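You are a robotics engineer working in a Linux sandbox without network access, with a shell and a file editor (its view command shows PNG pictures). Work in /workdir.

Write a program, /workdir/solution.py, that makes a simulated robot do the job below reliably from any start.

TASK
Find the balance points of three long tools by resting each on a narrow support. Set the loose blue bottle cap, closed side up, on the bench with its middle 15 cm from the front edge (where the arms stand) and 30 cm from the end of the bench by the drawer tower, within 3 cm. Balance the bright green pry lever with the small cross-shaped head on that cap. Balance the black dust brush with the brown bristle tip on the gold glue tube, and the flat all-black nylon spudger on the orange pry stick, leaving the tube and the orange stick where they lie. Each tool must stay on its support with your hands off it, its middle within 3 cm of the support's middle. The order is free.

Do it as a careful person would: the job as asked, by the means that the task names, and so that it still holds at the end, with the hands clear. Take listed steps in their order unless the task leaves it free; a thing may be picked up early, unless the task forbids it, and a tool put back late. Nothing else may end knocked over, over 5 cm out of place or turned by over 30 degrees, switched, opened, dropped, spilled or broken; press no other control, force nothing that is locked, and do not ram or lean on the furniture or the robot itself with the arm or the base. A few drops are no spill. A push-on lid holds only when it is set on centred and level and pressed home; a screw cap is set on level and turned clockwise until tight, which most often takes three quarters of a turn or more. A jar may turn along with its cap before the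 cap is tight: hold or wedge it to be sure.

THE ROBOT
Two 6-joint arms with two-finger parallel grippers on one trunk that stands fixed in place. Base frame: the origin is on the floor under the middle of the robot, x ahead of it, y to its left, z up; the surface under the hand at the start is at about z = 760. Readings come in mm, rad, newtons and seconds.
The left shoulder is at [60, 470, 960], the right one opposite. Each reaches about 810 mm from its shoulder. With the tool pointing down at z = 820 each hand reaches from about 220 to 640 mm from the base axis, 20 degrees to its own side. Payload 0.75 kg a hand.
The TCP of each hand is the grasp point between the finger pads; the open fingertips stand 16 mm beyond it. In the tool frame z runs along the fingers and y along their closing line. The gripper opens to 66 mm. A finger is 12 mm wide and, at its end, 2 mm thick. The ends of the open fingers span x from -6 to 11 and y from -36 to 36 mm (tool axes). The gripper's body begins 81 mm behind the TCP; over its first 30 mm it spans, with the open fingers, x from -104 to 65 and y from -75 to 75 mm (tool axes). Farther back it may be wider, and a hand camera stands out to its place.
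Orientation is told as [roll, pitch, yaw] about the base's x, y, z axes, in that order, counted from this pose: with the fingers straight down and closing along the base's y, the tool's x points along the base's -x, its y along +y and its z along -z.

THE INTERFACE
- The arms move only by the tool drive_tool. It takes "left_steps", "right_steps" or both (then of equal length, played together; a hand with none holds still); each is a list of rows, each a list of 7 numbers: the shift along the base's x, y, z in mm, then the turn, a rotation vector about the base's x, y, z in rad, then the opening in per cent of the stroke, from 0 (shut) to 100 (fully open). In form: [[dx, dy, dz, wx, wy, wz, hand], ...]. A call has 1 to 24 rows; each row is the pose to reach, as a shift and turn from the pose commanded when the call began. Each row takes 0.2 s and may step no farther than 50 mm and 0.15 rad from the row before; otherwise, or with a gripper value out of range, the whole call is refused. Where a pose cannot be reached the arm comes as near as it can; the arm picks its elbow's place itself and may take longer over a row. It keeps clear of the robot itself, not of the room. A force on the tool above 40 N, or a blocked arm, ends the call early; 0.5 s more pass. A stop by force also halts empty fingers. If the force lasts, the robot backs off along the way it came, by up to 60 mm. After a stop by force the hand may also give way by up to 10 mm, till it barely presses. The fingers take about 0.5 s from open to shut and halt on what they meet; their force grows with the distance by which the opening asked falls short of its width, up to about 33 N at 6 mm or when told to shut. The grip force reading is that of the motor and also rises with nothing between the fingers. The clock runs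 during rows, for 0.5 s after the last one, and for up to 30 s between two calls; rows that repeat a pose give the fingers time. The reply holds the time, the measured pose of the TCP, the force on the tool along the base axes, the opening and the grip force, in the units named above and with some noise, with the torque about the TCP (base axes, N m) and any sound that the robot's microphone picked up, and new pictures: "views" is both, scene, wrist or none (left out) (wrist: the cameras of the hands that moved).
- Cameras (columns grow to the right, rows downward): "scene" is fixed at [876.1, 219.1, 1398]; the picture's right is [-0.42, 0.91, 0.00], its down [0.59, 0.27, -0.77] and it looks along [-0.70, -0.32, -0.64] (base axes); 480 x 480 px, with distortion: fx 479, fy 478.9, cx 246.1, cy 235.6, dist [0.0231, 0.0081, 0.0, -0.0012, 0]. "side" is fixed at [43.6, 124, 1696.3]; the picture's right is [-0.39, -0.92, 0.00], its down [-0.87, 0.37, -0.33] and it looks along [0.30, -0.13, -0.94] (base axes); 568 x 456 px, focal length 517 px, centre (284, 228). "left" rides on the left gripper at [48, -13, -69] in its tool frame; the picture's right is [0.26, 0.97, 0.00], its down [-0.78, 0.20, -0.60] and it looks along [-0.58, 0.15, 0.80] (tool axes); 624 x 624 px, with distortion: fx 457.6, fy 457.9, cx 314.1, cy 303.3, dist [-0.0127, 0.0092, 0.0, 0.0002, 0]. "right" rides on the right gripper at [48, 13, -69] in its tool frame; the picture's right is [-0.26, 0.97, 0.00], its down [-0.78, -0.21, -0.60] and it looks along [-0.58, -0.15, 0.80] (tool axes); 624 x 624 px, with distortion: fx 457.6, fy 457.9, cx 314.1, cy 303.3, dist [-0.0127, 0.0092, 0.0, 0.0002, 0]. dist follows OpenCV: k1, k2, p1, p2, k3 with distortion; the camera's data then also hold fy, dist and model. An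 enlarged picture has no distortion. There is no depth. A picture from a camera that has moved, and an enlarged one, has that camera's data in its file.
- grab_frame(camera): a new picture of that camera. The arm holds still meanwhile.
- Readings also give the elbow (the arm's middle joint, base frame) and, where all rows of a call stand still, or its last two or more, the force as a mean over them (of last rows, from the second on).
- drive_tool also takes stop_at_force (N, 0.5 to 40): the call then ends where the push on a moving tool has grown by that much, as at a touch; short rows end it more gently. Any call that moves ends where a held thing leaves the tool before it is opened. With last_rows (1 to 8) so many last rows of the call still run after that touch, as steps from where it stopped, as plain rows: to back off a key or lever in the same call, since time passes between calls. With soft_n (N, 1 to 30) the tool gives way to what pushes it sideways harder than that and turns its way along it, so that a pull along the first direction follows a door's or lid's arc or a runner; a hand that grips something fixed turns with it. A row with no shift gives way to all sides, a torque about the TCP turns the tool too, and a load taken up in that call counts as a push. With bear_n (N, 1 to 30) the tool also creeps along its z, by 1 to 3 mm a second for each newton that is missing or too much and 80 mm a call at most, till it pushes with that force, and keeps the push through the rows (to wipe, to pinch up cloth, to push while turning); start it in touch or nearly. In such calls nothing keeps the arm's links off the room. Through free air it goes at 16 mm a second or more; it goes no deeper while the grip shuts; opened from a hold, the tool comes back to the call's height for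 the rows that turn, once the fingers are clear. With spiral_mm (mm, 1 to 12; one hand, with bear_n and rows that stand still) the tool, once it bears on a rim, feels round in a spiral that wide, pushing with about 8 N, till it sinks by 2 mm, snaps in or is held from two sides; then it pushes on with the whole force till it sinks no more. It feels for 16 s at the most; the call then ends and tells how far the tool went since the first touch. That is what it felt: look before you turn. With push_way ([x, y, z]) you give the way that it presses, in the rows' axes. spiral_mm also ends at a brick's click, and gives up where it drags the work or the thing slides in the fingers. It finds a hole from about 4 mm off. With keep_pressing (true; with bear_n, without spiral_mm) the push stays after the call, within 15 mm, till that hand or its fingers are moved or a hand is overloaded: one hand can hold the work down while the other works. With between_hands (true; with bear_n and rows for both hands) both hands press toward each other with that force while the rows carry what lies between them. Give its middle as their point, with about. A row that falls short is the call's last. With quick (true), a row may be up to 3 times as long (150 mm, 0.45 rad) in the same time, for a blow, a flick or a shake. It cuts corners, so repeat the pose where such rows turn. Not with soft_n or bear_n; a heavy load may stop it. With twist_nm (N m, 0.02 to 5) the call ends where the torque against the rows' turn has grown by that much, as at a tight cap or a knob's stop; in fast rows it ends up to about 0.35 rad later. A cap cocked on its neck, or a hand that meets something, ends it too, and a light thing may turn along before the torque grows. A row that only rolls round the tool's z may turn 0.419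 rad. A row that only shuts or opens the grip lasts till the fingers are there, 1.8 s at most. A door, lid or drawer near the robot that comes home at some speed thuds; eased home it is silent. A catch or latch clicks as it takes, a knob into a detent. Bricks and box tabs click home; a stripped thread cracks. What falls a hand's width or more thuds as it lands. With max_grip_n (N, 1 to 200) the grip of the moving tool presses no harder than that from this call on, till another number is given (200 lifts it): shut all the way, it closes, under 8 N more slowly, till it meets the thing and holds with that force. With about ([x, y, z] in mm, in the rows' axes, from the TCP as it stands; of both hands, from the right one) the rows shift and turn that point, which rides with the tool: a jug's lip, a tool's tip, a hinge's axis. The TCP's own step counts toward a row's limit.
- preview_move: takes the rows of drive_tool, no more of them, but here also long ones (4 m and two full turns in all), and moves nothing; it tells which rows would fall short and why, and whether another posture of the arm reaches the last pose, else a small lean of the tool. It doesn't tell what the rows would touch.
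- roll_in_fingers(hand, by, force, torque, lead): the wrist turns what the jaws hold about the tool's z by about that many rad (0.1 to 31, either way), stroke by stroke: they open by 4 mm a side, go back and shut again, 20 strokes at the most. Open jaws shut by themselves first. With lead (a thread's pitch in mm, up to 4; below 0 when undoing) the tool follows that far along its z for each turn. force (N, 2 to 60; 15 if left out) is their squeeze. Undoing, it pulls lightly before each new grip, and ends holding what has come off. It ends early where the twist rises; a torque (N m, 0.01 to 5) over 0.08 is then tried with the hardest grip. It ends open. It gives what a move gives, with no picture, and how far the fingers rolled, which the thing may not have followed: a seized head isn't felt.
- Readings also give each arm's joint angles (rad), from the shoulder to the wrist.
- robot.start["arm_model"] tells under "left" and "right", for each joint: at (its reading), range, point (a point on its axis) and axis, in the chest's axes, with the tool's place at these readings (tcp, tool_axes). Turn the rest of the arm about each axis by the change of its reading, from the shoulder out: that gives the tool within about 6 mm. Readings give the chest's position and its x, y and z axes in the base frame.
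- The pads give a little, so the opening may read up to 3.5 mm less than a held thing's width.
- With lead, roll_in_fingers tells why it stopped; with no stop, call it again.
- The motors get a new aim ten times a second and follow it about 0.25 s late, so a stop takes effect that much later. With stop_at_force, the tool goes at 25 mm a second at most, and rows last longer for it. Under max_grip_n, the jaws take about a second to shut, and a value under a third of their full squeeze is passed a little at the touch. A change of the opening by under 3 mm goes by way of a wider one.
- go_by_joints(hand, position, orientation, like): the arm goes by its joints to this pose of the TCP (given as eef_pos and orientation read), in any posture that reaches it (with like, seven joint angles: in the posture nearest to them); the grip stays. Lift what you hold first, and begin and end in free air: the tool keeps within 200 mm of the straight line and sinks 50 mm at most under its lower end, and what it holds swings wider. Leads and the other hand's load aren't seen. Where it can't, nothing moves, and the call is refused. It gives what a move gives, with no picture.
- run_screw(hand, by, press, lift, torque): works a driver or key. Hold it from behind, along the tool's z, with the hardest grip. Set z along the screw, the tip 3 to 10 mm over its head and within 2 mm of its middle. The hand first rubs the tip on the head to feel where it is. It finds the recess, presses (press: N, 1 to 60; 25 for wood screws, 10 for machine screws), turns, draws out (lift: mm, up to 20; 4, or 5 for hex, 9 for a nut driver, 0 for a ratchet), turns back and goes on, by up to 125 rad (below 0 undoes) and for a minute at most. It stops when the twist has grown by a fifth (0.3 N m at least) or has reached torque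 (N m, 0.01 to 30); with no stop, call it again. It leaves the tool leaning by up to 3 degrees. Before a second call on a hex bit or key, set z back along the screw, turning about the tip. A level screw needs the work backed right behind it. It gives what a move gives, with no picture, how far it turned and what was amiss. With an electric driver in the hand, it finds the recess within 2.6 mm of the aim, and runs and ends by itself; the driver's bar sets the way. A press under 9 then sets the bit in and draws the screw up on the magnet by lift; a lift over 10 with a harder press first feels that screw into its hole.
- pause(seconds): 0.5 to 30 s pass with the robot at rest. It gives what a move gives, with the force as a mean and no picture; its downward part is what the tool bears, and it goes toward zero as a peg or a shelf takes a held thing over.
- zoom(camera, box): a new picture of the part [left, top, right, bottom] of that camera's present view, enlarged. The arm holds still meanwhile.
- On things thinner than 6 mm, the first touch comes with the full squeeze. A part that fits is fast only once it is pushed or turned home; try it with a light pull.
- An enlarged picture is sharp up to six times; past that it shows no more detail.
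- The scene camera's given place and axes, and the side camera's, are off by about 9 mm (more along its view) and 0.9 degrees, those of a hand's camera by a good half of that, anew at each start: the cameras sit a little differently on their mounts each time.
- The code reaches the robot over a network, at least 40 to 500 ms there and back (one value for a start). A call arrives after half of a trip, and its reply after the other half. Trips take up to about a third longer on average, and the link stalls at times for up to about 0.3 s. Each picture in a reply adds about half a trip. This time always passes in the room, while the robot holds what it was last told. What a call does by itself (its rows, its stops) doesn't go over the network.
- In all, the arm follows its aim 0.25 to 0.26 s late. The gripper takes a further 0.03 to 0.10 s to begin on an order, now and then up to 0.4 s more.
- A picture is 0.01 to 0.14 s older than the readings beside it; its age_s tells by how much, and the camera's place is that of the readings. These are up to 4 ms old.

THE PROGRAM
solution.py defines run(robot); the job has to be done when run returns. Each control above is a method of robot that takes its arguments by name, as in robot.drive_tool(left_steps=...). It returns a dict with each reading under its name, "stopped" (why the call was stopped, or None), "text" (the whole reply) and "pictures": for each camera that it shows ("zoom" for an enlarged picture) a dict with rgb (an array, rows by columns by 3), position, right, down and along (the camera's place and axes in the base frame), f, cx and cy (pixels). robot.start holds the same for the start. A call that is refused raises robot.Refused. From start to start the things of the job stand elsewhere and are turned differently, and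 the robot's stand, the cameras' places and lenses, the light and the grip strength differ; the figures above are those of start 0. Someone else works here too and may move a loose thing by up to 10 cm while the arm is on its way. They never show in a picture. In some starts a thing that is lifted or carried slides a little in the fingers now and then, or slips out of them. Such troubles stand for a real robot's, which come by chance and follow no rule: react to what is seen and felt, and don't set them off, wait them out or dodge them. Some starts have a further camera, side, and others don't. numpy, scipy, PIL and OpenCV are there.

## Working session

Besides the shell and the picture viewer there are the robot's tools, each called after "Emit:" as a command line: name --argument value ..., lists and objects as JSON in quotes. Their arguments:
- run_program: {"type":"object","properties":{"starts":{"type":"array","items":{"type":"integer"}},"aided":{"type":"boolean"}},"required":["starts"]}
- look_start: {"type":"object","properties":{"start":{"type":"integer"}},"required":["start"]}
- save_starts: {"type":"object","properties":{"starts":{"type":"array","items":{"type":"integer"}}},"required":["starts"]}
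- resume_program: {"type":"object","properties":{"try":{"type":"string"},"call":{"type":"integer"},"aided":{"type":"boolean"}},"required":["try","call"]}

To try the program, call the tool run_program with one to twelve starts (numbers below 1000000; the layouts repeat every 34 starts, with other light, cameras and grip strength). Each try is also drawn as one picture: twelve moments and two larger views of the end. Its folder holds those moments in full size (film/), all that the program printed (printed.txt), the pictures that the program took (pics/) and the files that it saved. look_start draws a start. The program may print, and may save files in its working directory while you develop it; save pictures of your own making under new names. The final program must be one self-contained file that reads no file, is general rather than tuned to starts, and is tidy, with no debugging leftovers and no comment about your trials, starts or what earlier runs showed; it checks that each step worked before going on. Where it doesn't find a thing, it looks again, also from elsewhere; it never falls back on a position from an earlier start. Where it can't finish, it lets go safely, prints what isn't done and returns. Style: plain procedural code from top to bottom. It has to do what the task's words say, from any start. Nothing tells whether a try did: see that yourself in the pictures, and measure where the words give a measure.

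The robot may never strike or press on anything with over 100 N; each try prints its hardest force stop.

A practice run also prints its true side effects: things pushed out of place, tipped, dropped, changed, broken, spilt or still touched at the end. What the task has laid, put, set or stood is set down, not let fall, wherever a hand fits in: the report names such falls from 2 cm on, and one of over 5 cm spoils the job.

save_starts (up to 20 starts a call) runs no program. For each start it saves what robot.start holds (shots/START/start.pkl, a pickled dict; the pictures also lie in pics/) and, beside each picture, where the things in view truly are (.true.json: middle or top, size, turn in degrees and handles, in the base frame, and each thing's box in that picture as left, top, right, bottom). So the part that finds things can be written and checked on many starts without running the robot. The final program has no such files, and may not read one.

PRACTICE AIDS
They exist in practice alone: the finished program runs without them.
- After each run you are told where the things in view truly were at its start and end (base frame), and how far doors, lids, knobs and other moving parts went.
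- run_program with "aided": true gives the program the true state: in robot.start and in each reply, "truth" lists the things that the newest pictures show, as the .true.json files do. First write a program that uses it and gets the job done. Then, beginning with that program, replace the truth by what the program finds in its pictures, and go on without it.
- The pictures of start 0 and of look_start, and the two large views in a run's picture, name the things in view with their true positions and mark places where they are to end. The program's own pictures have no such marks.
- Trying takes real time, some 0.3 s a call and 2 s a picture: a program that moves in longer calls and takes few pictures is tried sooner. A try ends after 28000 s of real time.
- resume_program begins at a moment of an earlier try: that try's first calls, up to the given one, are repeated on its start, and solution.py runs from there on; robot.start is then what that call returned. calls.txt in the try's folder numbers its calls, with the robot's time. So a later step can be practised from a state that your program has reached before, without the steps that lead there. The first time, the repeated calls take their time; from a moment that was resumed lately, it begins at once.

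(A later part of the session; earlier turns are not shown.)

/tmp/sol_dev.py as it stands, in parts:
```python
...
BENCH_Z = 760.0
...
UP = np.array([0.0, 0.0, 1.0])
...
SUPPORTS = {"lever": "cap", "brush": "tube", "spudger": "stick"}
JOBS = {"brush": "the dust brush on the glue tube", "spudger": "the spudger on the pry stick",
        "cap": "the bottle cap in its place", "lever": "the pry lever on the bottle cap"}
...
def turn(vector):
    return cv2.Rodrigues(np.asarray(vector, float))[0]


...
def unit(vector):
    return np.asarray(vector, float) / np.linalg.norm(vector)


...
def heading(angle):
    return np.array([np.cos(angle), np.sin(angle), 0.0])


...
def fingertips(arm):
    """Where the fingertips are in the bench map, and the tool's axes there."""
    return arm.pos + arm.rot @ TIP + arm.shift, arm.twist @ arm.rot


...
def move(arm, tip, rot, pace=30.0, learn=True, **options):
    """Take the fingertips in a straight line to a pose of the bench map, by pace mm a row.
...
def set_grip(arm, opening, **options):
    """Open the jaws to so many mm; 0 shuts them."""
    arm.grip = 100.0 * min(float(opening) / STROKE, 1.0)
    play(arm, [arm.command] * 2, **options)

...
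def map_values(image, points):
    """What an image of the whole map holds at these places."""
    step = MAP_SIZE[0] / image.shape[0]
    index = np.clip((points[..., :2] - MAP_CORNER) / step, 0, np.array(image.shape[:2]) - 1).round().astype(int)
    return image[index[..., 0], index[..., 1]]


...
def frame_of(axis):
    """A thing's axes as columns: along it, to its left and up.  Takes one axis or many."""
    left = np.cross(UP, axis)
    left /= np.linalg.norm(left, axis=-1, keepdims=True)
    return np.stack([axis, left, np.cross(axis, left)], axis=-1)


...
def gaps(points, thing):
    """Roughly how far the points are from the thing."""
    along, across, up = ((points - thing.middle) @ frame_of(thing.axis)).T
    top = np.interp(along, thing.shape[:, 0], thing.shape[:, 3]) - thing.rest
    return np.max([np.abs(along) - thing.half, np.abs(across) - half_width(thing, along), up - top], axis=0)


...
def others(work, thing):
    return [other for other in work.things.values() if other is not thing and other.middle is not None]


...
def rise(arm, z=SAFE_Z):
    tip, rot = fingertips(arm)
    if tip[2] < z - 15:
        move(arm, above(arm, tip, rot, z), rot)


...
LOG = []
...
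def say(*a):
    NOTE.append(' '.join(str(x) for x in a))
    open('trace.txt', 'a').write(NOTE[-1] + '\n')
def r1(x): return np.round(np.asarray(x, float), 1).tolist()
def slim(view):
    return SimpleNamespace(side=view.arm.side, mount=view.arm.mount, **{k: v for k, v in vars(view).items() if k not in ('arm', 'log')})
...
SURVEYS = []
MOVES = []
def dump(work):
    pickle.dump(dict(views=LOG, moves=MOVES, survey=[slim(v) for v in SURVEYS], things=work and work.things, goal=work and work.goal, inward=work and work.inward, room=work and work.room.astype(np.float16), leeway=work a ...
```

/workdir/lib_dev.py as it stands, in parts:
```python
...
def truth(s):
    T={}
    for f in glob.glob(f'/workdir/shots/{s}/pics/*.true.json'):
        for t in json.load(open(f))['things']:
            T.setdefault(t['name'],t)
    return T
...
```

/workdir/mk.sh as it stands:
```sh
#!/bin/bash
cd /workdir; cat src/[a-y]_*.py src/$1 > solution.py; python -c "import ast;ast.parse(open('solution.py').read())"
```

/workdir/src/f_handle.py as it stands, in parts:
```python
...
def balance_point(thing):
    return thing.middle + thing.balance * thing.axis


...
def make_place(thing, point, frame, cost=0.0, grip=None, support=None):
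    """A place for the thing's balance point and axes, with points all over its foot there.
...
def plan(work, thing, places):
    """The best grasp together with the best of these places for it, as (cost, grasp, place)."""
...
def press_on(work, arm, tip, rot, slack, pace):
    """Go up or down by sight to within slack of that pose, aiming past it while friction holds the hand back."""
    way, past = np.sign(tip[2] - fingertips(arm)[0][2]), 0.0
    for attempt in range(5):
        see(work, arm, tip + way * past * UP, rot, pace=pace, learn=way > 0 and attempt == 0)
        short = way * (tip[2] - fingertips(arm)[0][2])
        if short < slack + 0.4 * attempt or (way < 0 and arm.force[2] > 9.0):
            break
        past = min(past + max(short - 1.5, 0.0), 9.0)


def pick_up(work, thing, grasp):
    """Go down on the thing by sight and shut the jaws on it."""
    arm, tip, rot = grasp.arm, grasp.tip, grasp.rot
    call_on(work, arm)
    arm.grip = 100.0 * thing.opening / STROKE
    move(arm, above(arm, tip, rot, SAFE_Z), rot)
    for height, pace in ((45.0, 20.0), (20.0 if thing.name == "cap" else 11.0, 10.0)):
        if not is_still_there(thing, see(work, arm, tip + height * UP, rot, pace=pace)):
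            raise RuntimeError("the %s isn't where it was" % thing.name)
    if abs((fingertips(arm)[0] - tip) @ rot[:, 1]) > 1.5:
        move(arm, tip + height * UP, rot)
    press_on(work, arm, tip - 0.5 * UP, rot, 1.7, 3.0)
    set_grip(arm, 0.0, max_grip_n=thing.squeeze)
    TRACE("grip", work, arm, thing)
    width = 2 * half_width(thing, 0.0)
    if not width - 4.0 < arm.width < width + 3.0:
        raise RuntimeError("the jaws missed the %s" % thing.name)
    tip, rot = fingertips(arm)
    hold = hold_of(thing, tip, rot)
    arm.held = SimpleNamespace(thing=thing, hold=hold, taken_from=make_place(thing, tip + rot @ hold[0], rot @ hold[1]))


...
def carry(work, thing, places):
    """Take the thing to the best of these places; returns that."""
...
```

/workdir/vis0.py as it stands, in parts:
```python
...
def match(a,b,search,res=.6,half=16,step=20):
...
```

```bash
cd /workdir; grep -n -B9 -A3 "grip brush 14.2" runs/024_start174/trace.txt | cut -c1-200;  grep -n -B4 -A3 "grip brush 8.8" runs/024_start174/trace.txt | cut -c1-200; echo; grep -n -A45 "plan lever" runs/024_start124/trace.txt | cut -c1-190 | head -50; cat show.py
```

```text
44-plan brush 1.05 right [423.3, -190.7, 760.7] [0.51 0.15 0.  ] hold [23.2, -0.0, 0.6] end [394.5, -111.5, 773.0] [-0.49  0.15  0.32]
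45- see 23 right ok aim [423.3, -190.7, 45.7] err [2.6, -3.4, -1.1] [0.1, -1.2, -0.8] shift [-2.1, -1.2, 3.4] [4.6, 1.7, -4.0] w 20.7 F [-3.9, -2.6, 1.6]
46-  still brush 0.35 [0.0, -0.1, 0.0] shown 0.35
47- see 24 right ok aim [423.3, -190.7, 11.7] err [1.3, 1.1, 1.2] [0.2, -0.6, -0.3] shift [-1.8, -1.3, 3.0] [4.7, 1.5, -4.1] w 18.8 F [-12.9, -10.3, 1.4]
48-  still brush 0.33 [-0.0, -0.2, 0.0] shown 0.29
49- see 25 right ok aim [423.3, -190.7, 0.2] err [0.3, 0.3, 3.1] [-0.1, -0.3, -0.1] shift [-2.0, -1.1, 2.9] [4.7, 1.4, -4.2] w 18.8 F [-11.9, -9.8, 2.5]
50- see 26 right ok aim [423.3, -190.7, -1.3] err [0.9, 0.6, 4.6] [-0.1, -0.3, 0.1] shift [-2.0, -1.1, 2.8] [4.7, 1.3, -4.2] w 18.6 F [-7.8, -7.5, 6.9]
51- see 27 right ok aim [423.3, -190.7, -2.9] err [1.0, 0.6, 6.2] [0.0, -0.3, 0.1] shift [-2.0, -1.1, 2.8] [4.7, 1.3, -4.2] w 18.8 F [-10.3, -8.3, 7.4]
52- see 28 right ok aim [423.3, -190.7, -4.5] err [1.0, 0.7, 7.8] [0.1, -0.3, 0.2] shift [-2.1, -1.0, 2.8] [4.8, 1.3, -4.2] w 18.6 F [-11.4, -8.2, 9.9]
53:grip brush 14.2 [423.0, -188.4, 762.9]
54-TROUBLE the jaws missed the brush
55- see 29 right ok aim [353.0, -265.8, 112.8] err [1.8, -1.0, 0.1] [-0.3, 0.0, 0.3] shift [-2.8, -1.9, 4.3] [4.6, 1.4, -4.1] w 66.0 F [11.0, 9.3, -1.2]
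56- see 30 right ok aim [311.9, -192.5, 112.8] err [-1.7, 1.5, -0.7] [-0.3, 1.0, 0.0] shift [-5.6, -0.4, 5.0] [4.2, 2.4, -4.1] w 66.0 F [2.2, 1.3, 0.5]
68- see 35 right ok aim [423.1, -190.7, -0.5] err [-1.3, -1.4, 2.8] [-0.2, 0.0, -0.1] shift [-1.0, -2.7, 3.0] [4.4, 1.2, -4.5] w 18.3 F [-5.3, -4.8, 5.2]
69- see 36 right ok aim [423.1, -190.7, -1.8] err [-0.5, -0.8, 4.0] [-0.4, -0.0, 0.2] shift [-1.1, -2.7, 2.7] [4.3, 1.1, -4.5] w 18.4 F [-7.5, -5.4, 8.7]
70- see 37 right ok aim [423.1, -190.7, -3.0] err [0.0, -0.2, 5.2] [-0.0, 0.1, -0.1] shift [-0.9, -2.5, 2.9] [4.3, 1.1, -4.6] w 18.6 F [-8.1, -5.6, 7.9]
71- see 38 right ok aim [423.1, -190.7, -4.2] err [0.0, -0.3, 6.4] [0.1, -0.1, -0.1] shift [-1.0, -2.6, 2.9] [4.3, 1.1, -4.6] w 18.6 F [-7.3, -5.4, 9.2]
72:grip brush 8.8 [423.6, -191.2, 762.5]
73- see 39 right ok aim [423.6, -191.2, 39.5] err [-0.7, 0.2, -0.3] [0.2, 0.5, 0.5] shift [-1.3, -2.4, 3.5] [4.6, 1.4, -4.2] w 7.0 F [4.0, 4.0, -4.2]
74- see 40 right ok aim [414.7, -190.3, 39.5] err [4.4, -1.8, 0.2] [-0.8, -0.3, -0.4] shift [2.4, -1.9, 6.3] [4.5, 1.1, -4.5] w 7.0 F [3.5, 3.6, -4.3]
75- see 41 right ok aim [414.7, -190.3, 6.5] err [0.8, -3.6, -1.8] [-0.7, -0.1, -0.6] shift [3.1, -2.2, 5.1] [4.3, 1.0, -4.8] w 7.0 F [0.9, 1.1, 1.7]

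115:plan lever 1.61 right [319.4, -318.6, 760.0] [-0.  0.  0.] hold [30.0, 0.0, -2.5] end [361.5, -198.3, 778.5] [0.78 0.   0.  ]
116:plan lever 0.21 right [289.4, -318.6, 760.0] [-0.  0.  0.] hold [0.0, 0.0, -2.5] end [451.5, -168.3, 762.5] [0.5 0.  0. ]
117- see 61 right ok aim [289.4, -318.6, 45.0] err [-1.2, 0.5, 4.0] [0.5, 0.6, 1.2] shift [-1.1, 0.7, 0.1] [-1.1, -1.2, 3.1] w 18.8 F [-2.7, -0.1, 2.4]
118-  still lever 0.63 [0.0, 0.0, 0.0] shown 0.82
119- see 62 right ok aim [289.4, -318.6, 11.0] err [-0.3, 0.3, 1.9] [0.3, -0.2, 0.2] shift [-1.7, 1.6, 0.3] [-0.9, -1.2, 3.2] w 18.8 F [3.4, -0.1, 2.5]
120-  still lever 0.65 [0.0, 0.1, 0.0] shown 0.63
121- see 63 right ok aim [289.4, -318.6, -0.5] err [0.4, 0.8, 1.7] [0.2, -0.1, 0.4] shift [-1.8, 1.7, 0.5] [-0.9, -1.3, 3.3] w 18.8 F [-5.5, -2.4, -0.5]
122-grip lever 5.8 [291.1, -316.9, 761.5]
123- see 64 right ok aim [291.1, -316.9, 38.5] err [3.3, 0.3, 0.9] [0.4, -0.2, 0.0] shift [-1.5, 1.2, 0.3] [-1.0, -1.2, 3.1] w 5.8 F [6.8, 4.2, -6.1]
124- see 65 right ok aim [345.0, -267.1, 38.5] err [1.4, -0.6, 1.3] [0.0, -0.3, 0.1] shift [-1.4, 0.6, -0.4] [-1.1, -1.5, 3.0] w 5.8 F [-3.4, -3.4, 1.0]
125- see 66 right ok aim [399.0, -217.3, 38.5] err [-0.1, -1.3, 0.2] [-0.2, 0.0, 0.2] shift [-1.1, -0.1, -0.6] [-1.3, -1.5, 2.8] w 5.8 F [-5.9, -4.4, 0.9]
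126- see 67 right ok aim [453.0, -167.5, 38.5] err [-0.5, -1.2, -1.5] [-0.2, -0.1, -0.2] shift [-0.9, -0.7, -0.9] [-1.4, -1.8, 2.5] w 5.8 F [-6.6, -5.4, -0.8]
127- see 68 right ok aim [453.0, -167.5, 5.5] err [-0.0, 0.6, 0.9] [0.3, 0.3, 0.3] shift [-1.0, -0.4, -0.7] [-1.4, -1.5, 2.6] w 5.8 F [6.2, 4.6, 1.6]
128- see 69 right ok aim [453.0, -167.5, 1.2] err [0.2, -0.5, -0.2] [0.1, 0.0, -0.1] shift [-1.3, -0.5, -0.7] [-1.3, -1.5, 2.7] w 5.8 F [-0.3, -0.4, 3.6]
129-release lever off [-0.1, -0.6, -0.5] slope 0.0 hand [ 0.5  -0.01  0.  ]
130- see 70 right ok aim [405.6, -212.3, 109.0] err [0.8, 3.5, -2.2] [-0.1, -0.1, -0.0] shift [-0.7, 0.1, -0.8] [-1.5, -1.6, 2.4] w 66.0 F [13.3, 10.0, -1.5]
131- see 71 right ok aim [365.4, -138.6, 109.0] err [1.0, -0.2, -0.8] [0.3, -0.2, -0.1] shift [-0.5, 1.0, -1.6] [-1.2, -1.9, 2.3] w 66.0 F [-8.7, -9.5, -1.6]
132-close lever 0.49 ([456.3, -166.2, 2.2], 28.4, 'tilt', -1.0)
133- see 72 right ok aim [388.4, -180.2, 109.0] err [0.9, 1.7, -0.8] [0.1, 0.0, 0.0] shift [-0.5, 2.3, -1.3] [-1.3, -1.7, 2.3] w 66.0 F [12.6, 9.9, -1.3]
134- see 73 right ok aim [346.1, -252.8, 109.0] err [1.1, -1.1, -1.0] [0.1, -0.2, 0.4] shift [-0.3, 1.8, -0.4] [-1.3, -1.6, 2.6] w 66.0 F [7.2, 5.0, -1.4]
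135-close cap 0.39 ([361.4, -198.4, 8.0], 50.6, 'tilt', 0.0)
136-balanced? lever apart 100.2 lift 0.0 tilt 0.0 gap 34.7
137:plan lever 0.05 right [479.0, -153.8, 760.0] [0.5 0.  0. ] hold [30.0, -0.0, -2.5] end [361.4, -198.4, 778.5] [0.88 0.   0.  ]
138- see 74 right ok aim [479.0, -153.8, 45.0] err [-0.7, -4.1, -3.0] [-0.4, 0.3, -0.6] shift [-0.7, -0.6, -0.9] [-1.6, -1.7, 2.3] w 18.9 F [-9.3, -8.2, 0.8]
139-  still lever 0.64 [-0.0, 0.1, 0.0] shown 0.60
140- see 75 right ok aim [479.0, -153.8, 11.0] err [-1.1, -1.0, 0.7] [-0.0, 0.1, 0.2] shift [-1.3, -0.8, -0.8] [-1.5, -1.6, 2.3] w 18.9 F [-7.6, -4.4, 1.1]
141-  still lever 0.64 [-0.0, 0.1, 0.0] shown 0.54
142- see 76 right ok aim [479.0, -153.8, -0.5] err [-0.2, -0.6, 1.4] [-0.1, 0.1, -0.1] shift [-1.1, -0.7, -0.7] [-1.5, -1.7, 2.5] w 18.9 F [-10.4, -8.2, 1.2]
143-grip lever 6.1 [480.5, -152.5, 761.8]
144- see 77 right ok aim [480.5, -152.5, 38.8] err [-0.0, -0.6, 0.3] [-0.0, -0.1, -0.4] shift [-0.9, -0.2, -1.1] [-1.6, -1.7, 2.3] w 6.1 F [-5.0, -4.3, -4.9]
145- see 78 right ok aim [431.1, -163.0, 38.8] err [2.0, -1.4, 0.8] [0.1, 0.1, 0.4] shift [-0.5, -0.8, -1.1] [-1.4, -1.7, 2.5] w 6.1 F [8.8, 5.1, -3.2]
146- see 79 right ok aim [381.7, -173.6, 38.8] err [1.1, -2.1, 0.9] [-0.0, 0.0, 0.4] shift [0.0, -1.4, -0.9] [-1.2, -1.8, 2.7] w 6.1 F [2.0, 2.0, -2.7]
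147-  still cap 0.44 [-0.0, 0.1, 0.0] shown 0.89
148- see 80 right ok aim [381.7, -173.6, 21.8] err [-0.1, 0.9, -0.4] [0.0, 0.2, -0.1] shift [-0.2, -1.1, -0.9] [-1.2, -1.8, 2.8] w 6.1 F [2.3, 2.9, 0.9]
149- see 81 right ok aim [381.7, -173.6, 17.5] err [0.6, -1.7, -0.4] [-0.2, 0.0, 0.1] shift [-0.1, -1.1, -0.9] [-1.2, -1.9, 2.7] w 6.1 F [0.8, 0.3, 0.5]
150-release lever off [-0.9, -1.6, -0.6] slope -0.2 hand [ 0.89 -0.   -0.  ]
151- see 82 right ok aim [384.6, -224.6, 140.8] err [1.6, -2.5, 0.5] [-0.5, 0.5, -0.6] shift [1.1, -1.3, -0.7] [-1.4, -1.6, 2.3] w 65.7 F [-3.8, -3.4, 0.4]
152- see 83 right ok aim [319.6, -171.5, 140.8] err [0.6, -1.7, -1.5] [0.3, -0.3, -0.2] shift [1.6, -1.0, -1.4] [-1.1, -1.9, 2.2] w 65.7 F [6.1, 5.6, -1.8]
153-close lever 0.52 ([365.1, -196.3, 18.6], 50.7, 'tilt', -0.8)
154-close cap 0.33 ([361.4, -198.1, 8.0], 59.7, 'tilt', 0.0)
155-balanced? lever apart 11.5 lift 16.1 tilt -0.8 gap -14.3
156- see 84 right ok aim [343.4, -154.6, 109.0] err [-2.0, 1.3, -1.3] [-0.1, 0.2, 0.3] shift [-0.1, 1.1, -1.5] [-1.2, -1.8, 2.3] w 65.7 F [4.5, 2.8, 2.6]
157- see 85 right ok aim [305.9, -79.4, 109.0] err [-0.2, 0.5, -1.0] [0.2, -0.1, -0.1] shift [-0.3, 1.8, -2.3] [-0.9, -2.1, 2.2] w 65.7 F [1.3, 1.0, 1.0]
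158-close brush 0.31 ([394.8, -109.7, 13.3], 26.4, 'tilt', -1.3)
159-close tube 0.15 ([393.1, -90.6, 9.0], 88.7, 'tilt', 0.0)
160-balanced? brush apart 19.7 lift 9.7 tilt -1.3 gap -11.3
161- see 86 left ok aim [349.3, 269.7, 149.9] err [-2.2, 0.5, 1.2] [0.0, -0.2, 0.1] shift [-0.1, -1.1, 0.1] [-0.1, 0.8, 0.5] w 65.5 F [-7.3, 4.8, -0.8]
162- see 87 left ok aim [432.5, 281.2, 149.9] err [-0.2, -0.8, -0.2] [-0.3, 0.1, 0.0] shift [-0.1, -1.2, 0.6] [-0.4, 0.7, 0.4] w 65.5 F [-2.9, 0.8, 0.7]
163-close spudger 0.71 ([407.0, 286.2, 5.0], -82.1, 'tilt', -0.3)
164-close stick 0.60 ([408.3, 281.2, 1.5], 7.9, 'tilt', 0.0)
import sys,pickle,numpy as np,cv2
from types import SimpleNamespace
run=sys.argv[1]; nums=[int(a) for a in sys.argv[2].split(',')]; size=int(sys.argv[3]) if len(sys.argv)>3 else 480
L=pickle.load(open(f'runs/{run}/log.pkl','rb'))
ims=[]
for n in nums:
    im=cv2.resize(L['views'][n].rgb,(size,size),interpolation=cv2.INTER_AREA).copy()
    cv2.putText(im,str(n),(5,20),0,0.7,(255,255,0),2); ims.append(im)
c=min(len(ims),max(1,1500//size))
while len(ims)%c: ims.append(np.zeros_like(ims[0]))
g=np.vstack([np.hstack(ims[i:i+c]) for i in range(0,len(ims),c)])
cv2.imwrite('v/show.png',g[...,::-1])
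```

```bash
cd /workdir; cat > t46.py <<'E'
import glob,re,ast,numpy as np
for d in sorted(glob.glob('runs/02[1-9]_*')):
    try: L=open(d+'/trace.txt').read().split('\n')
    except: continue
    rough={}; ev=[]; pend={}
    for l in L:
        m=re.match(r'rough (\w+) \S+ (.*)',l)
        if m and m[2]!='None': rough[m[1]]=np.array(ast.literal_eval(m[2])[0])
        m=re.match(r'plan (\w+) .* end (\[.*?\])',l)
        if m: last=(m[1],np.array(ast.literal_eval(m[2])))
        m=re.match(r'release (\w+)',l)
        if m: rough[m[1]]=last[1]; pend[m[1]]=1
        m=re.match(r'close (\w+) \S+ (.*)',l)
        if m:
            if m[2]=='None': ev.append(m[1]+':None'); continue
            p=np.array(ast.literal_eval(m[2])[0])
            if m[1] in rough:
                dd=np.linalg.norm((p-rough[m[1]])[:2])
                if dd>(8 if pend.get(m[1]) else 4): ev.append('%s%s:%.0f'%(m[1],'*' if pend.get(m[1]) else '',dd))
            rough[m[1]]=p; pend[m[1]]=0
    if ev: print(d[5:],' '.join(ev))
E
python t46.py
```

```text
021_start103 lever:13 lever*:148
022_start106 spudger*:11 spudger*:16 spudger*:14 spudger*:10 spudger*:12 spudger*:12 spudger*:11 spudger*:12 spudger*:10
022_start111 spudger:10
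022_start115 spudger*:11 spudger*:17 spudger*:20 spudger*:25 spudger*:29 spudger*:36 spudger*:41 spudger*:46 spudger*:50
023_start133 brush*:35 spudger*:9 tube:4
023_start140 tube:29 spudger:36 spudger*:102 spudger:47 spudger:19 spudger:21 spudger:27 spudger:33 spudger:98 spudger:124 spudger:106 spudger:16 spudger*:18 spudger*:9 brush:65 brush:56 brush:5 brush:27 brush*:27 brush:17 brush:45 brush:27 spudger:107 spudger:127 spudger:7 spudger:12 spudger:6 spudger:18 spudger:22 stick:22 stick:5 spudger:18 stick:16 spudger*:65 spudger:28 spudger:31 spudger:31 spudger:167 spudger:83 spudger:41 spudger:31 spudger:42 spudger:31 spudger:172 spudger:114 spudger:42 spudger:34 spudger:68 spudger:24
024_start129 lever*:9
```

```bash
cd /workdir; grep -v " see " runs/021_start103/trace.txt | grep -n -i "lever\|cap" | cut -c1-190
```

```text
3:rough lever 0.45 ([424.6, -324.4, 762.5], 0.4)
4:rough cap 0.29 ([472.1, -209.8, 768.0], 3.3)
41:close cap 0.41 ([471.9, -209.8, 8.0], -1.3, 'tilt', 0.0)
42:plan cap 0.21 right [471.9, -209.8, 763.0] [0. 0. 0.] hold [0.0, 0.0, -5.0] end [364.7, -197.8, 768.0] [-0.  0.  0.]
43:plan cap 0.21 right [471.9, -209.8, 763.0] [0. 0. 0.] hold [0.0, 0.0, -5.0] end [364.7, -197.8, 768.0] [-0.  0.  0.]
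44:  still cap 0.50 [-0.1, -0.1, 0.0]
45:  still cap 0.51 [-0.0, -0.1, 0.0]
46:grip cap 31.0 [470.4, -209.9, 761.5]
47:release cap off [-0.5, -0.9, 0.1] slope -0.0 hand [0. 0. 0.]
48:close cap 0.39 ([364.3, -198.3, 8.1], -11.2, 'tilt', 0.0)
49:close lever 0.51 ([424.4, -324.5, 2.3], 0.3, 'tilt', -1.1)
50:close cap 0.43 ([364.1, -198.6, 8.1], 63.4, 'tilt', 0.0)
51:balanced? lever apart 139.7 lift 0.0 tilt 0.0 gap 83.4
52:plan lever 0.47 right [390.4, -324.6, 760.0] [0.01 0.   0.  ] hold [-30.0, 0.0, -2.5] end [364.1, -198.6, 778.6] [0.06 0.   0.  ]
53:plan lever 0.47 right [390.4, -324.6, 760.0] [0.01 0.   0.  ] hold [-30.0, 0.0, -2.5] end [364.1, -198.6, 778.6] [0.06 0.   0.  ]
54:  still lever 0.58 [0.0, 0.1, 0.0]
55:  still lever 0.55 [0.0, 0.3, 0.0]
56:grip lever 17.5 [390.2, -323.9, 760.7]
57:TROUBLE the jaws missed the lever
58:close lever 0.51 ([423.9, -325.3, 2.1], 0.2, 'tilt', -1.3)
59:close cap 0.40 ([364.3, -198.5, 8.1], 165.7, 'tilt', 0.0)
60:balanced? lever apart 140.1 lift 0.0 tilt 0.0 gap 101.0
61:plan lever 0.47 right [389.7, -325.5, 760.0] [0.01 0.   0.  ] hold [-30.0, -0.0, -2.5] end [364.3, -198.5, 778.6] [0.01 0.   0.  ]
62:plan lever 0.47 right [389.7, -325.5, 760.0] [0.01 0.   0.  ] hold [-30.0, -0.0, -2.5] end [364.3, -198.5, 778.6] [0.01 0.   0.  ]
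63:  still lever 0.58 [0.0, 0.1, 0.0]
64:  still lever 0.47 [0.0, 0.3, 0.0]
65:grip lever 18.0 [390.6, -325.1, 760.6]
66:TROUBLE the jaws missed the lever
67:close lever 0.52 ([425.0, -324.2, 2.3], 0.2, 'tilt', -1.2)
68:close cap 0.41 ([364.1, -198.5, 8.1], 43.7, 'tilt', 0.0)
69:balanced? lever apart 139.7 lift 0.0 tilt 0.0 gap 99.1
70:plan lever 0.47 right [390.9, -324.3, 760.0] [0. 0. 0.] hold [-30.0, -0.0, -2.5] end [364.1, -198.5, 778.6] [-0.02  0.    0.  ]
71:plan lever 0.47 right [390.9, -324.3, 760.0] [0. 0. 0.] hold [-30.0, -0.0, -2.5] end [364.1, -198.5, 778.6] [-0.02  0.    0.  ]
72:  still lever 0.58 [-0.0, 0.1, 0.0]
73:  still lever 0.52 [-0.0, 0.8, 0.0]
74:grip lever 17.5 [391.4, -323.2, 760.3]
75:TROUBLE the jaws missed the lever
76:close lever 0.51 ([425.4, -324.2, 1.9], 0.4, 'tilt', -1.4)
77:close cap 0.40 ([364.3, -198.5, 8.1], 162.3, 'tilt', 0.0)
78:balanced? lever apart 139.8 lift 0.0 tilt 0.0 gap 96.2
79:plan lever 0.51 right [391.3, -324.5, 760.0] [0.01 0.   0.  ] hold [-30.0, 0.0, -2.5] end [364.3, -198.5, 778.6] [-0.05  0.    0.  ]
80:plan lever 0.51 right [391.3, -324.5, 760.0] [0.01 0.   0.  ] hold [-30.0, 0.0, -2.5] end [364.3, -198.5, 778.6] [-0.05  0.    0.  ]
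81:  still lever 0.58 [0.0, 0.1, 0.0]
82:  still lever 0.51 [0.0, 0.2, 0.0]
83:grip lever 15.5 [394.0, -324.3, 762.7]
84:TROUBLE the jaws missed the lever
85:close lever 0.50 ([428.4, -323.3, 2.1], 0.2, 'tilt', -1.7)
86:close cap 0.42 ([364.2, -198.5, 8.1], 52.0, 'tilt', 0.0)
87:balanced? lever apart 140.4 lift 0.0 tilt 0.0 gap 88.9
94:close cap 0.40 ([364.3, -198.5, 8.1], 165.6, 'tilt', 0.0)
95:close lever 0.51 ([428.4, -323.4, 2.0], 0.3, 'tilt', -1.3)
96:close cap 0.41 ([364.1, -198.5, 8.1], 43.6, 'tilt', 0.0)
97:balanced? lever apart 140.4 lift 0.0 tilt 0.0 gap 101.0
98:plan lever 0.55 right [394.3, -323.5, 760.0] [0.01 0.   0.  ] hold [-30.0, -0.0, -2.5] end [364.1, -198.5, 778.6] [-0.02  0.    0.  ]
99:plan lever 0.55 right [394.3, -323.5, 760.0] [0.01 0.   0.  ] hold [-30.0, -0.0, -2.5] end [364.1, -198.5, 778.6] [-0.02  0.    0.  ]
100:  still lever 0.59 [-0.0, 0.1, 0.0]
101:  still lever 0.53 [-0.0, 0.7, 0.0]
102:grip lever 18.0 [394.5, -324.7, 760.5]
103:TROUBLE the jaws missed the lever
104:close lever 0.51 ([428.3, -324.1, 2.1], 0.2, 'tilt', -1.2)
105:close cap 0.42 ([364.3, -198.5, 8.1], 165.5, 'tilt', 0.0)
106:balanced? lever apart 141.0 lift 0.0 tilt 0.0 gap 99.8
107:plan lever 0.55 right [394.2, -324.2, 760.0] [0. 0. 0.] hold [-30.0, -0.0, -2.5] end [364.3, -198.5, 778.6] [0.01 0.   0.  ]
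108:plan lever 0.55 right [394.2, -324.2, 760.0] [0. 0. 0.] hold [-30.0, -0.0, -2.5] end [364.3, -198.5, 778.6] [0.01 0.   0.  ]
109:  still lever 0.62 [0.0, 0.1, 0.0]
110:  still lever 0.54 [0.0, 0.6, 0.0]
111:grip lever 14.8 [396.0, -324.5, 762.8]
112:TROUBLE the jaws missed the lever
113:close lever 0.51 ([429.9, -321.4, 2.1], 2.2, 'tilt', -0.9)
114:close cap 0.42 ([364.1, -198.5, 8.1], 51.9, 'tilt', 0.0)
115:balanced? lever apart 139.4 lift 0.0 tilt 0.0 gap 90.2
116:plan lever 0.58 right [395.9, -322.7, 760.0] [0.04 0.   0.  ] hold [-30.0, -0.0, -2.5] end [364.1, -198.5, 778.6] [0.12 0.   0.  ]
117:plan lever 0.58 right [395.9, -322.7, 760.0] [0.04 0.   0.  ] hold [-30.0, -0.0, -2.5] end [364.1, -198.5, 778.6] [0.12 0.   0.  ]
118:  still lever 0.60 [-0.0, 0.1, 0.0]
119:  still lever 0.53 [0.0, 0.5, 0.0]
120:grip lever 15.8 [398.4, -322.5, 762.0]
121:TROUBLE the jaws missed the lever
122:close lever 0.56 ([432.1, -334.2, 3.3], 6.7, 'tilt', 0.1)
123:close cap 0.40 ([364.2, -198.4, 8.1], 172.6, 'tilt', 0.0)
124:balanced? lever apart 152.1 lift 0.0 tilt 0.0 gap 114.8
125:plan lever 0.55 right [398.3, -338.3, 760.0] [0.12 0.   0.  ] hold [-30.0, 0.0, -2.5] end [364.2, -198.4, 778.6] [0.13 0.   0.  ]
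126:plan lever 0.55 right [398.3, -338.3, 760.0] [0.12 0.   0.  ] hold [-30.0, 0.0, -2.5] end [364.2, -198.4, 778.6] [0.13 0.   0.  ]
127:  still lever 0.70 [0.0, 0.1, 0.0]
128:  still lever 0.66 [0.0, -0.2, 0.0]
129:grip lever 5.8 [398.3, -338.4, 760.4]
130:  still cap 0.00 [-2.4, -2.2, 0.0]
131:TROUBLE the cap isn't where it was
132:release lever off [-0.1, 0.4, 0.2] slope -0.2 hand [0.13 0.01 0.01]
133:close lever 0.60 ([421.4, -335.3, 3.4], 7.1, 'tilt', -0.1)
134:close cap 0.39 ([364.3, -198.3, 8.1], 161.1, 'tilt', 0.0)
135:balanced? lever apart 148.6 lift 0.0 tilt 0.0 gap 102.0
142:close cap 0.42 ([364.2, -198.5, 8.1], 56.4, 'tilt', 0.0)
143:close lever 0.59 ([421.3, -335.3, 3.5], 7.2, 'tilt', 0.2)
144:close cap 0.41 ([364.3, -198.5, 8.1], 159.2, 'tilt', 0.0)
145:balanced? lever apart 148.5 lift 0.0 tilt 0.0 gap 100.3
146:plan lever 0.35 right [387.7, -339.7, 760.0] [0.13 0.   0.  ] hold [-30.0, 0.0, -2.5] end [364.3, -198.5, 778.6] [0.16 0.   0.  ]
147:plan lever 0.35 right [387.7, -339.7, 760.0] [0.13 0.   0.  ] hold [-30.0, 0.0, -2.5] end [364.3, -198.5, 778.6] [0.16 0.   0.  ]
148:  still lever 0.69 [0.0, -0.1, 0.0]
149:  still lever 0.62 [0.0, -0.3, 0.0]
150:grip lever 6.0 [389.3, -338.7, 762.3]
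151:  still cap 0.43 [0.0, 0.2, 0.0]
152:release lever off [0.9, -0.4, 0.5] slope 0.1 hand [ 0.16 -0.01  0.  ]
153:close lever 0.50 ([369.5, -198.5, 19.3], 9.0, 'tilt', 0.5)
154:close cap 0.34 ([364.5, -198.5, 8.1], 3.9, 'tilt', 0.0)
155:balanced? lever apart 12.3 lift 16.0 tilt 0.5 gap -15.1
```

```bash
cd /workdir; ls runs/024_start124 | head -20; ls runs/024_start124/pics | wc -l; du -sh runs; df -h . | tail -1; ls shots/3; sed -n 1,40p lib_dev.py; cat devlib.py
```

```text
calls.txt
film
film.png
log.pkl
pics
printed.txt
solution.py
trace.txt
212
13G	runs
/dev/vda        252G   16G   66G  19% /
pics
start.pkl
import pickle, json, glob, os, numpy as np, cv2
def load(s):
    return pickle.load(open(f'/workdir/shots/{s}/start.pkl','rb'))
def truth(s):
    T={}
    for f in glob.glob(f'/workdir/shots/{s}/pics/*.true.json'):
        for t in json.load(open(f))['things']:
            T.setdefault(t['name'],t)
    return T
def save(name, rgb):
    cv2.imwrite(name, cv2.cvtColor(np.ascontiguousarray(rgb), cv2.COLOR_RGB2BGR))
def grid(ims, cols, size=None):
    if size: ims=[cv2.resize(i,size,interpolation=cv2.INTER_AREA) for i in ims]
    h=max(i.shape[0] for i in ims); w=max(i.shape[1] for i in ims)
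    rows=(len(ims)+cols-1)//cols
    G=np.zeros((rows*h,cols*w,3),np.uint8)
    for k,i in enumerate(ims):
        G[k//cols*h:k//cols*h+i.shape[0],k%cols*w:k%cols*w+i.shape[1]]=i
    return G
import pickle, types, numpy as np, cv2, time, glob
from lib_dev import *
np.set_printoptions(precision=2,suppress=True,linewidth=200)
def module(*parts):
    m=types.ModuleType('sol'); src=''.join(open(f).read() for f in sorted(glob.glob('/workdir/src/[a-y]_*.py')))
    open('/tmp/sol_dev.py','w').write(src)
    exec(compile(src,'/tmp/sol_dev.py','exec'),m.__dict__); return m
S=module()
def survey_from(start,log):
    rb=types.SimpleNamespace(start=start)
    arms={h:S.make_arm(rb,h) for h in ('left','right')}
    V=[]
    for h,r in log:
        S.read_arm(arms[h],r); V.append(S.make_view(arms[h],r))
    for h,a in arms.items():
        vs=[v for v in V if v.arm is a]
        if vs:
            m0=a.mount; ok=S.find_mount(a,vs); print(h,ok,a.mount[0]-m0[0],S.turn_vector(a.mount[1]@m0[1].T)*57.3)
    for v in V: S.mask_fingers(v)
    return arms,V,S.map_bench(V)
import os
def dataset(s, run='008', fresh=False):
    """survey + located close views, cached"""
    cache=f'/tmp/ds_{run}_{s}.pkl'
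    LOG,T,_=pickle.load(open(f'/workdir/runs/{run}_start{s}/log.pkl','rb'))
    if os.path.exists(cache) and not fresh: return (*pickle.load(open(cache,'rb')),T)
    arms,V,bench=survey_from(load(s),[(h,r) for t,h,r in LOG if t=='survey'])
    for v in V: v.tag='survey'
    for t,h,r in LOG:
        if t=='survey': continue
        a=arms[h]; S.read_arm(a,r); v=S.make_view(a,r); S.mask_fingers(v); S.set_pose(v,a.shift,a.twist); v.ok=S.locate(bench,v); v.tag=t; V.append(v)
    for a in arms.values(): a.robot=None
    pickle.dump((arms,V,bench),open(cache,'wb'))
    return arms,V,bench,T
NAMES=dict(lever='pry lever',cap='bottle cap',stick='pry stick',tube='glue tube',dish='screw dish',brush='dust brush',spudger='nylon spudger')
def all_sets():
    sets=[(s,*dataset(s)) for s in (23,0,31,10)]
    for s in (6,7): sets.append((s,*pickle.load(open(f'/tmp/sv{s}.pkl','rb')),truth(s)))
    return sets
def strip(v,c,axis,L,W,step=.15,th=None):
    F=S.frame_of(axis)
    s=np.arange(-L,L,step); t=np.arange(W,-W,-step)
    P=c+s[None,:,None]*F[:,0]+t[:,None,None]*F[:,1]
    im=cv2.remap(v.rgb,S.project(v,P).astype(np.float32),None,cv2.INTER_CUBIC)
    if th is not None:
        pts,_=S.silhouette(th,c,axis,v); cam=(v.pos-c)@F
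        q=cam+(pts-cam)*(cam[2]/(cam[2]-pts[:,2:]))
        for a,b,_ in q: cv2.circle(im,(int(round((a+L)/step*4)),int(round((W-b)/step*4))),3,(255,0,0),-1,shift=2)
    return im
def runlog(run):
    L=pickle.load(open(f'/workdir/runs/{run}/log.pkl','rb'))
    for v in L['views']+L['survey']:
        v.log=np.log(v.rgb.astype(np.float32)+12); v.arm=types.SimpleNamespace(mount=v.mount,side=v.side)
    return L
```

```bash
cd /workdir; cat > t47.py <<'E'
import glob,re,ast,numpy as np
from lib_dev import truth
N=dict(lever='pry lever',cap='bottle cap',stick='pry stick',tube='glue tube',brush='dust brush',spudger='nylon spudger')
for d in sorted(glob.glob('runs/02[1-9]_*')):
    s=int(d.split('start')[1]); T=truth(s%34)
    try: L=open(d+'/trace.txt').read().split('\n')
    except: continue
    rough={}
    for l in L:
        m=re.match(r'rough (\w+) \S+ (.*)',l)
        if m and m[2]!='None' and m[1] not in rough: rough[m[1]]=np.array(ast.literal_eval(m[2])[0])
    D={k:rough[k][:2]-np.array(T[N[k]]['middle'][:2]) for k in rough if N[k] in T}
    med=np.median(list(D.values()),axis=0)
    bad={k:np.round(v-med).tolist() for k,v in D.items() if np.linalg.norm(v-med)>8}
    if bad or len(rough)<6: print(d,len(rough),bad)
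E
python t47.py; cat runs/024_start124/printed.txt | head; head -5 runs/024_start124/calls.txt | cut -c1-200; cat shots/3/pics/*scene.true.json | head -c 1500
```

```text
1 3.0 s drive_tool
2 6.4 s drive_tool
3 8.8 s drive_tool
4 11.1 s drive_tool
5 13.5 s drive_tool
{"time_s": 0.0, "things": [{"name": "bottle cap", "centre": [520.0, -160.0, 768.0], "size": [32.0, 32.0, 16.0], "yaw": -90.0, "tilt": 0, "foot_top_z": [760.0, 776.0], "box": [114, 327, 135, 348]}, {"name": "repair bench", "top": [460.0, 360.0, 760.0], "size": [1580.0, 360.0], "yaw": -90.0}, {"name": "pry lever", "centre": [388.0, -261.0, 762.0], "size": [19.0, 98.0, 5.0], "yaw": -90.0, "tilt": 0, "foot_top_z": [760.0, 765.0], "box": [65, 263, 79, 307]}, {"name": "dust brush", "centre": [521.0, 49.0, 764.0], "size": [7.0, 175.0, 8.0], "yaw": -90.0, "tilt": 0, "foot_top_z": [760.0, 768.0], "box": [244, 281, 263, 371]}, {"name": "glue tube", "centre": [441.0, -43.0, 769.0], "size": [28.0, 18.0, 93.0], "yaw": 0.0, "tilt": 90, "foot_top_z": [760.0, 778.0], "box": [167, 282, 211, 302]}, {"name": "nylon spudger", "centre": [435.0, 197.0, 762.0], "size": [7.0, 146.0, 4.0], "yaw": -90.0, "tilt": 0, "foot_top_z": [760.0, 764.0], "box": [316, 243, 339, 306]}, {"name": "pry stick", "centre": [458.0, 329.0, 761.0], "size": [11.0, 80.0, 3.0], "yaw": 149.0, "tilt": 0, "foot_top_z": [760.0, 763.0], "box": [377, 266, 422, 281]}, {"name": "glue cap", "centre": [441.0, -2.0, 769.0], "size": [12.0, 12.0, 21.0], "yaw": 0.0, "tilt": 90, "foot_top_z": [763.0, 775.0], "box": [210, 283, 223, 290]}, {"name": "charger switch", "centre": [614.0, -166.0, 783.0], "moves": "turns", "axis": [0.05, 1.0, 0.0], "pivot": [616.0, -166.0, 783.0], "now": -12.0, "shut_open": [-12.0, 12.0], "box": [110, 380, 121, 38Traceback (most recent call last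):
  File "/workdir/t47.py", line 12, in <module>
    D={k:rough[k][:2]-np.array(T[N[k]]['middle'][:2]) for k in rough if N[k] in T}
                               ~~~~~~~^^^^^^^^^^
KeyError: 'middle'
```

```bash
cd /workdir; sed -i "s/\['middle'\]/['centre']/" t47.py; python t47.py
```

```text
runs/022_start111 6 {'spudger': [10.0, 0.0]}
runs/023_start140 6 {'spudger': [-38.0, 1.0]}
```

```bash
cd /workdir; python - <<'E'
def sub(p,a,b):
    s=open(p).read(); assert a in s,(p,a); open(p,'w').write(s.replace(a,b))
sub('src/f_handle.py','''    """Go up or down by sight to within slack of that pose, aiming past it while friction holds the hand back."""
''','''    """Go up or down by sight to within slack of that pose, aiming past it while friction holds the hand back.

    Returns how far past it the last aim was.
    """
''')
sub('src/f_handle.py','''        past = min(past + max(short - 1.5, 0.0), 9.0)
''','''        past = min(past + max(short - 1.5, 0.0), 9.0)
    return past
''')
sub('src/f_handle.py','''    press_on(work, arm, tip - 0.5 * UP, rot, 1.7, 3.0)
''','''    if press_on(work, arm, tip - 0.5 * UP, rot, 1.7, 3.0) > 0:
        move(arm, *fingertips(arm), learn=False)            # ease off, or the jaws would drag on the cloth
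''')
E
cat > src/z_fault.py <<'E'


real_run, real_bring, real_see, real_pick = run, bring, see, pick_up
FAULT = SimpleNamespace(rng=None, todo={}, drop=None)
def bring(work, thing):
    rng = FAULT.rng
    todo = FAULT.todo.get(thing.name, [])
    if 'move' in todo:
        todo.remove('move')
        old = thing.middle.copy(), thing.axis.copy()
        for _ in range(300):
            d = rng.uniform(40, 100) * heading(rng.uniform(0, 6.3))
            axis = turn(rng.uniform(-0.7, 0.7) * UP) @ unit(thing.axis * [1, 1, 0])
            place = make_place(thing, np.r_[(balance_point(thing) + d)[:2], BENCH_Z + thing.rest], frame_of(axis))
            room = min([gaps(place.foot, o).min() for o in others(work, thing)] + [*map_values(work.leeway, place.foot)])
            if room > 12 and ((place.foot - work.goal) @ work.inward).min() > -140 and plan(work, thing, [place])[0] < 3:
                say('FAULT move', thing.name, r1(d))
                saved, FAULT.todo = FAULT.todo, {}
                carry(work, thing, [place])
                FAULT.todo = saved
                rise(min(work.arms, key=lambda a: fingertips(a)[0][2]))
                thing.middle, thing.axis = old
                break
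    if 'support' in todo:
        todo.remove('support')
        s = work.things[SUPPORTS[thing.name]]
        d = rng.uniform(20, 90) * heading(rng.uniform(1.6, 4.7))
        say('FAULT support', s.name, r1(d))
        s.middle = s.middle + d
    return real_bring(work, thing)
def pick_up(work, thing, grasp):
    real_pick(work, thing, grasp)
    todo = FAULT.todo.get(thing.name, [])
    if thing.name == 'brush' and FAULT.rng.random() < 0.5: return
    if 'slip' in todo:
        todo.remove('slip'); FAULT.drop = int(FAULT.rng.integers(1, 4))
    elif 'slide' in todo:
        todo.remove('slide')
        d = FAULT.rng.uniform(3, 12) * FAULT.rng.choice([-1, 1])
        say('FAULT slide', thing.name, r1(d))
        point, axes = grasp.arm.held.hold
        grasp.arm.held.hold = (point + d * axes[:, 0], axes)
def see(work, arm, tip, rot, **options):
    view = real_see(work, arm, tip, rot, **options)
    if FAULT.drop and arm.held:
        FAULT.drop -= 1
        if FAULT.drop == 0:
            say('FAULT slip', arm.held.thing.name, r1(arm.held.thing.middle))
            set_grip(arm, arm.width + 12); set_grip(arm, 0.0)
            raise RuntimeError('slipped')
    return view
def run(robot):
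    import traceback
    FAULT.rng = rng = np.random.default_rng(int(abs(sum(robot.start['left_eef_pos'])) * 10))
    for name in JOBS:
        FAULT.todo[name] = [k for k, p in (('move', 0.45), ('slip', 0.35), ('slide', 0.35), ('support', 0.2 * (name != 'cap'))) if rng.random() < p]
    say('FAULT plan', FAULT.todo)
    class Spy:
        start = robot.start
        Refused = robot.Refused
        def drive_tool(self, **k):
            r = robot.drive_tool(**k)
            if r['stopped']: say('STOPPED', r['time_s'], r['stopped'][:200])
            return r
    try:
        real_run(Spy())
    except Exception:
        traceback.print_exc()
        pickle.dump(dict(views=LOG, moves=MOVES, survey=[slim(v) for v in SURVEYS]), open('log.pkl', 'wb'))
E
./mk.sh z_fault.py; rm -rf runs/0{0,1}*/pics runs/0{0,1}*/film; du -sh runs
```

```text
12G	runs
```

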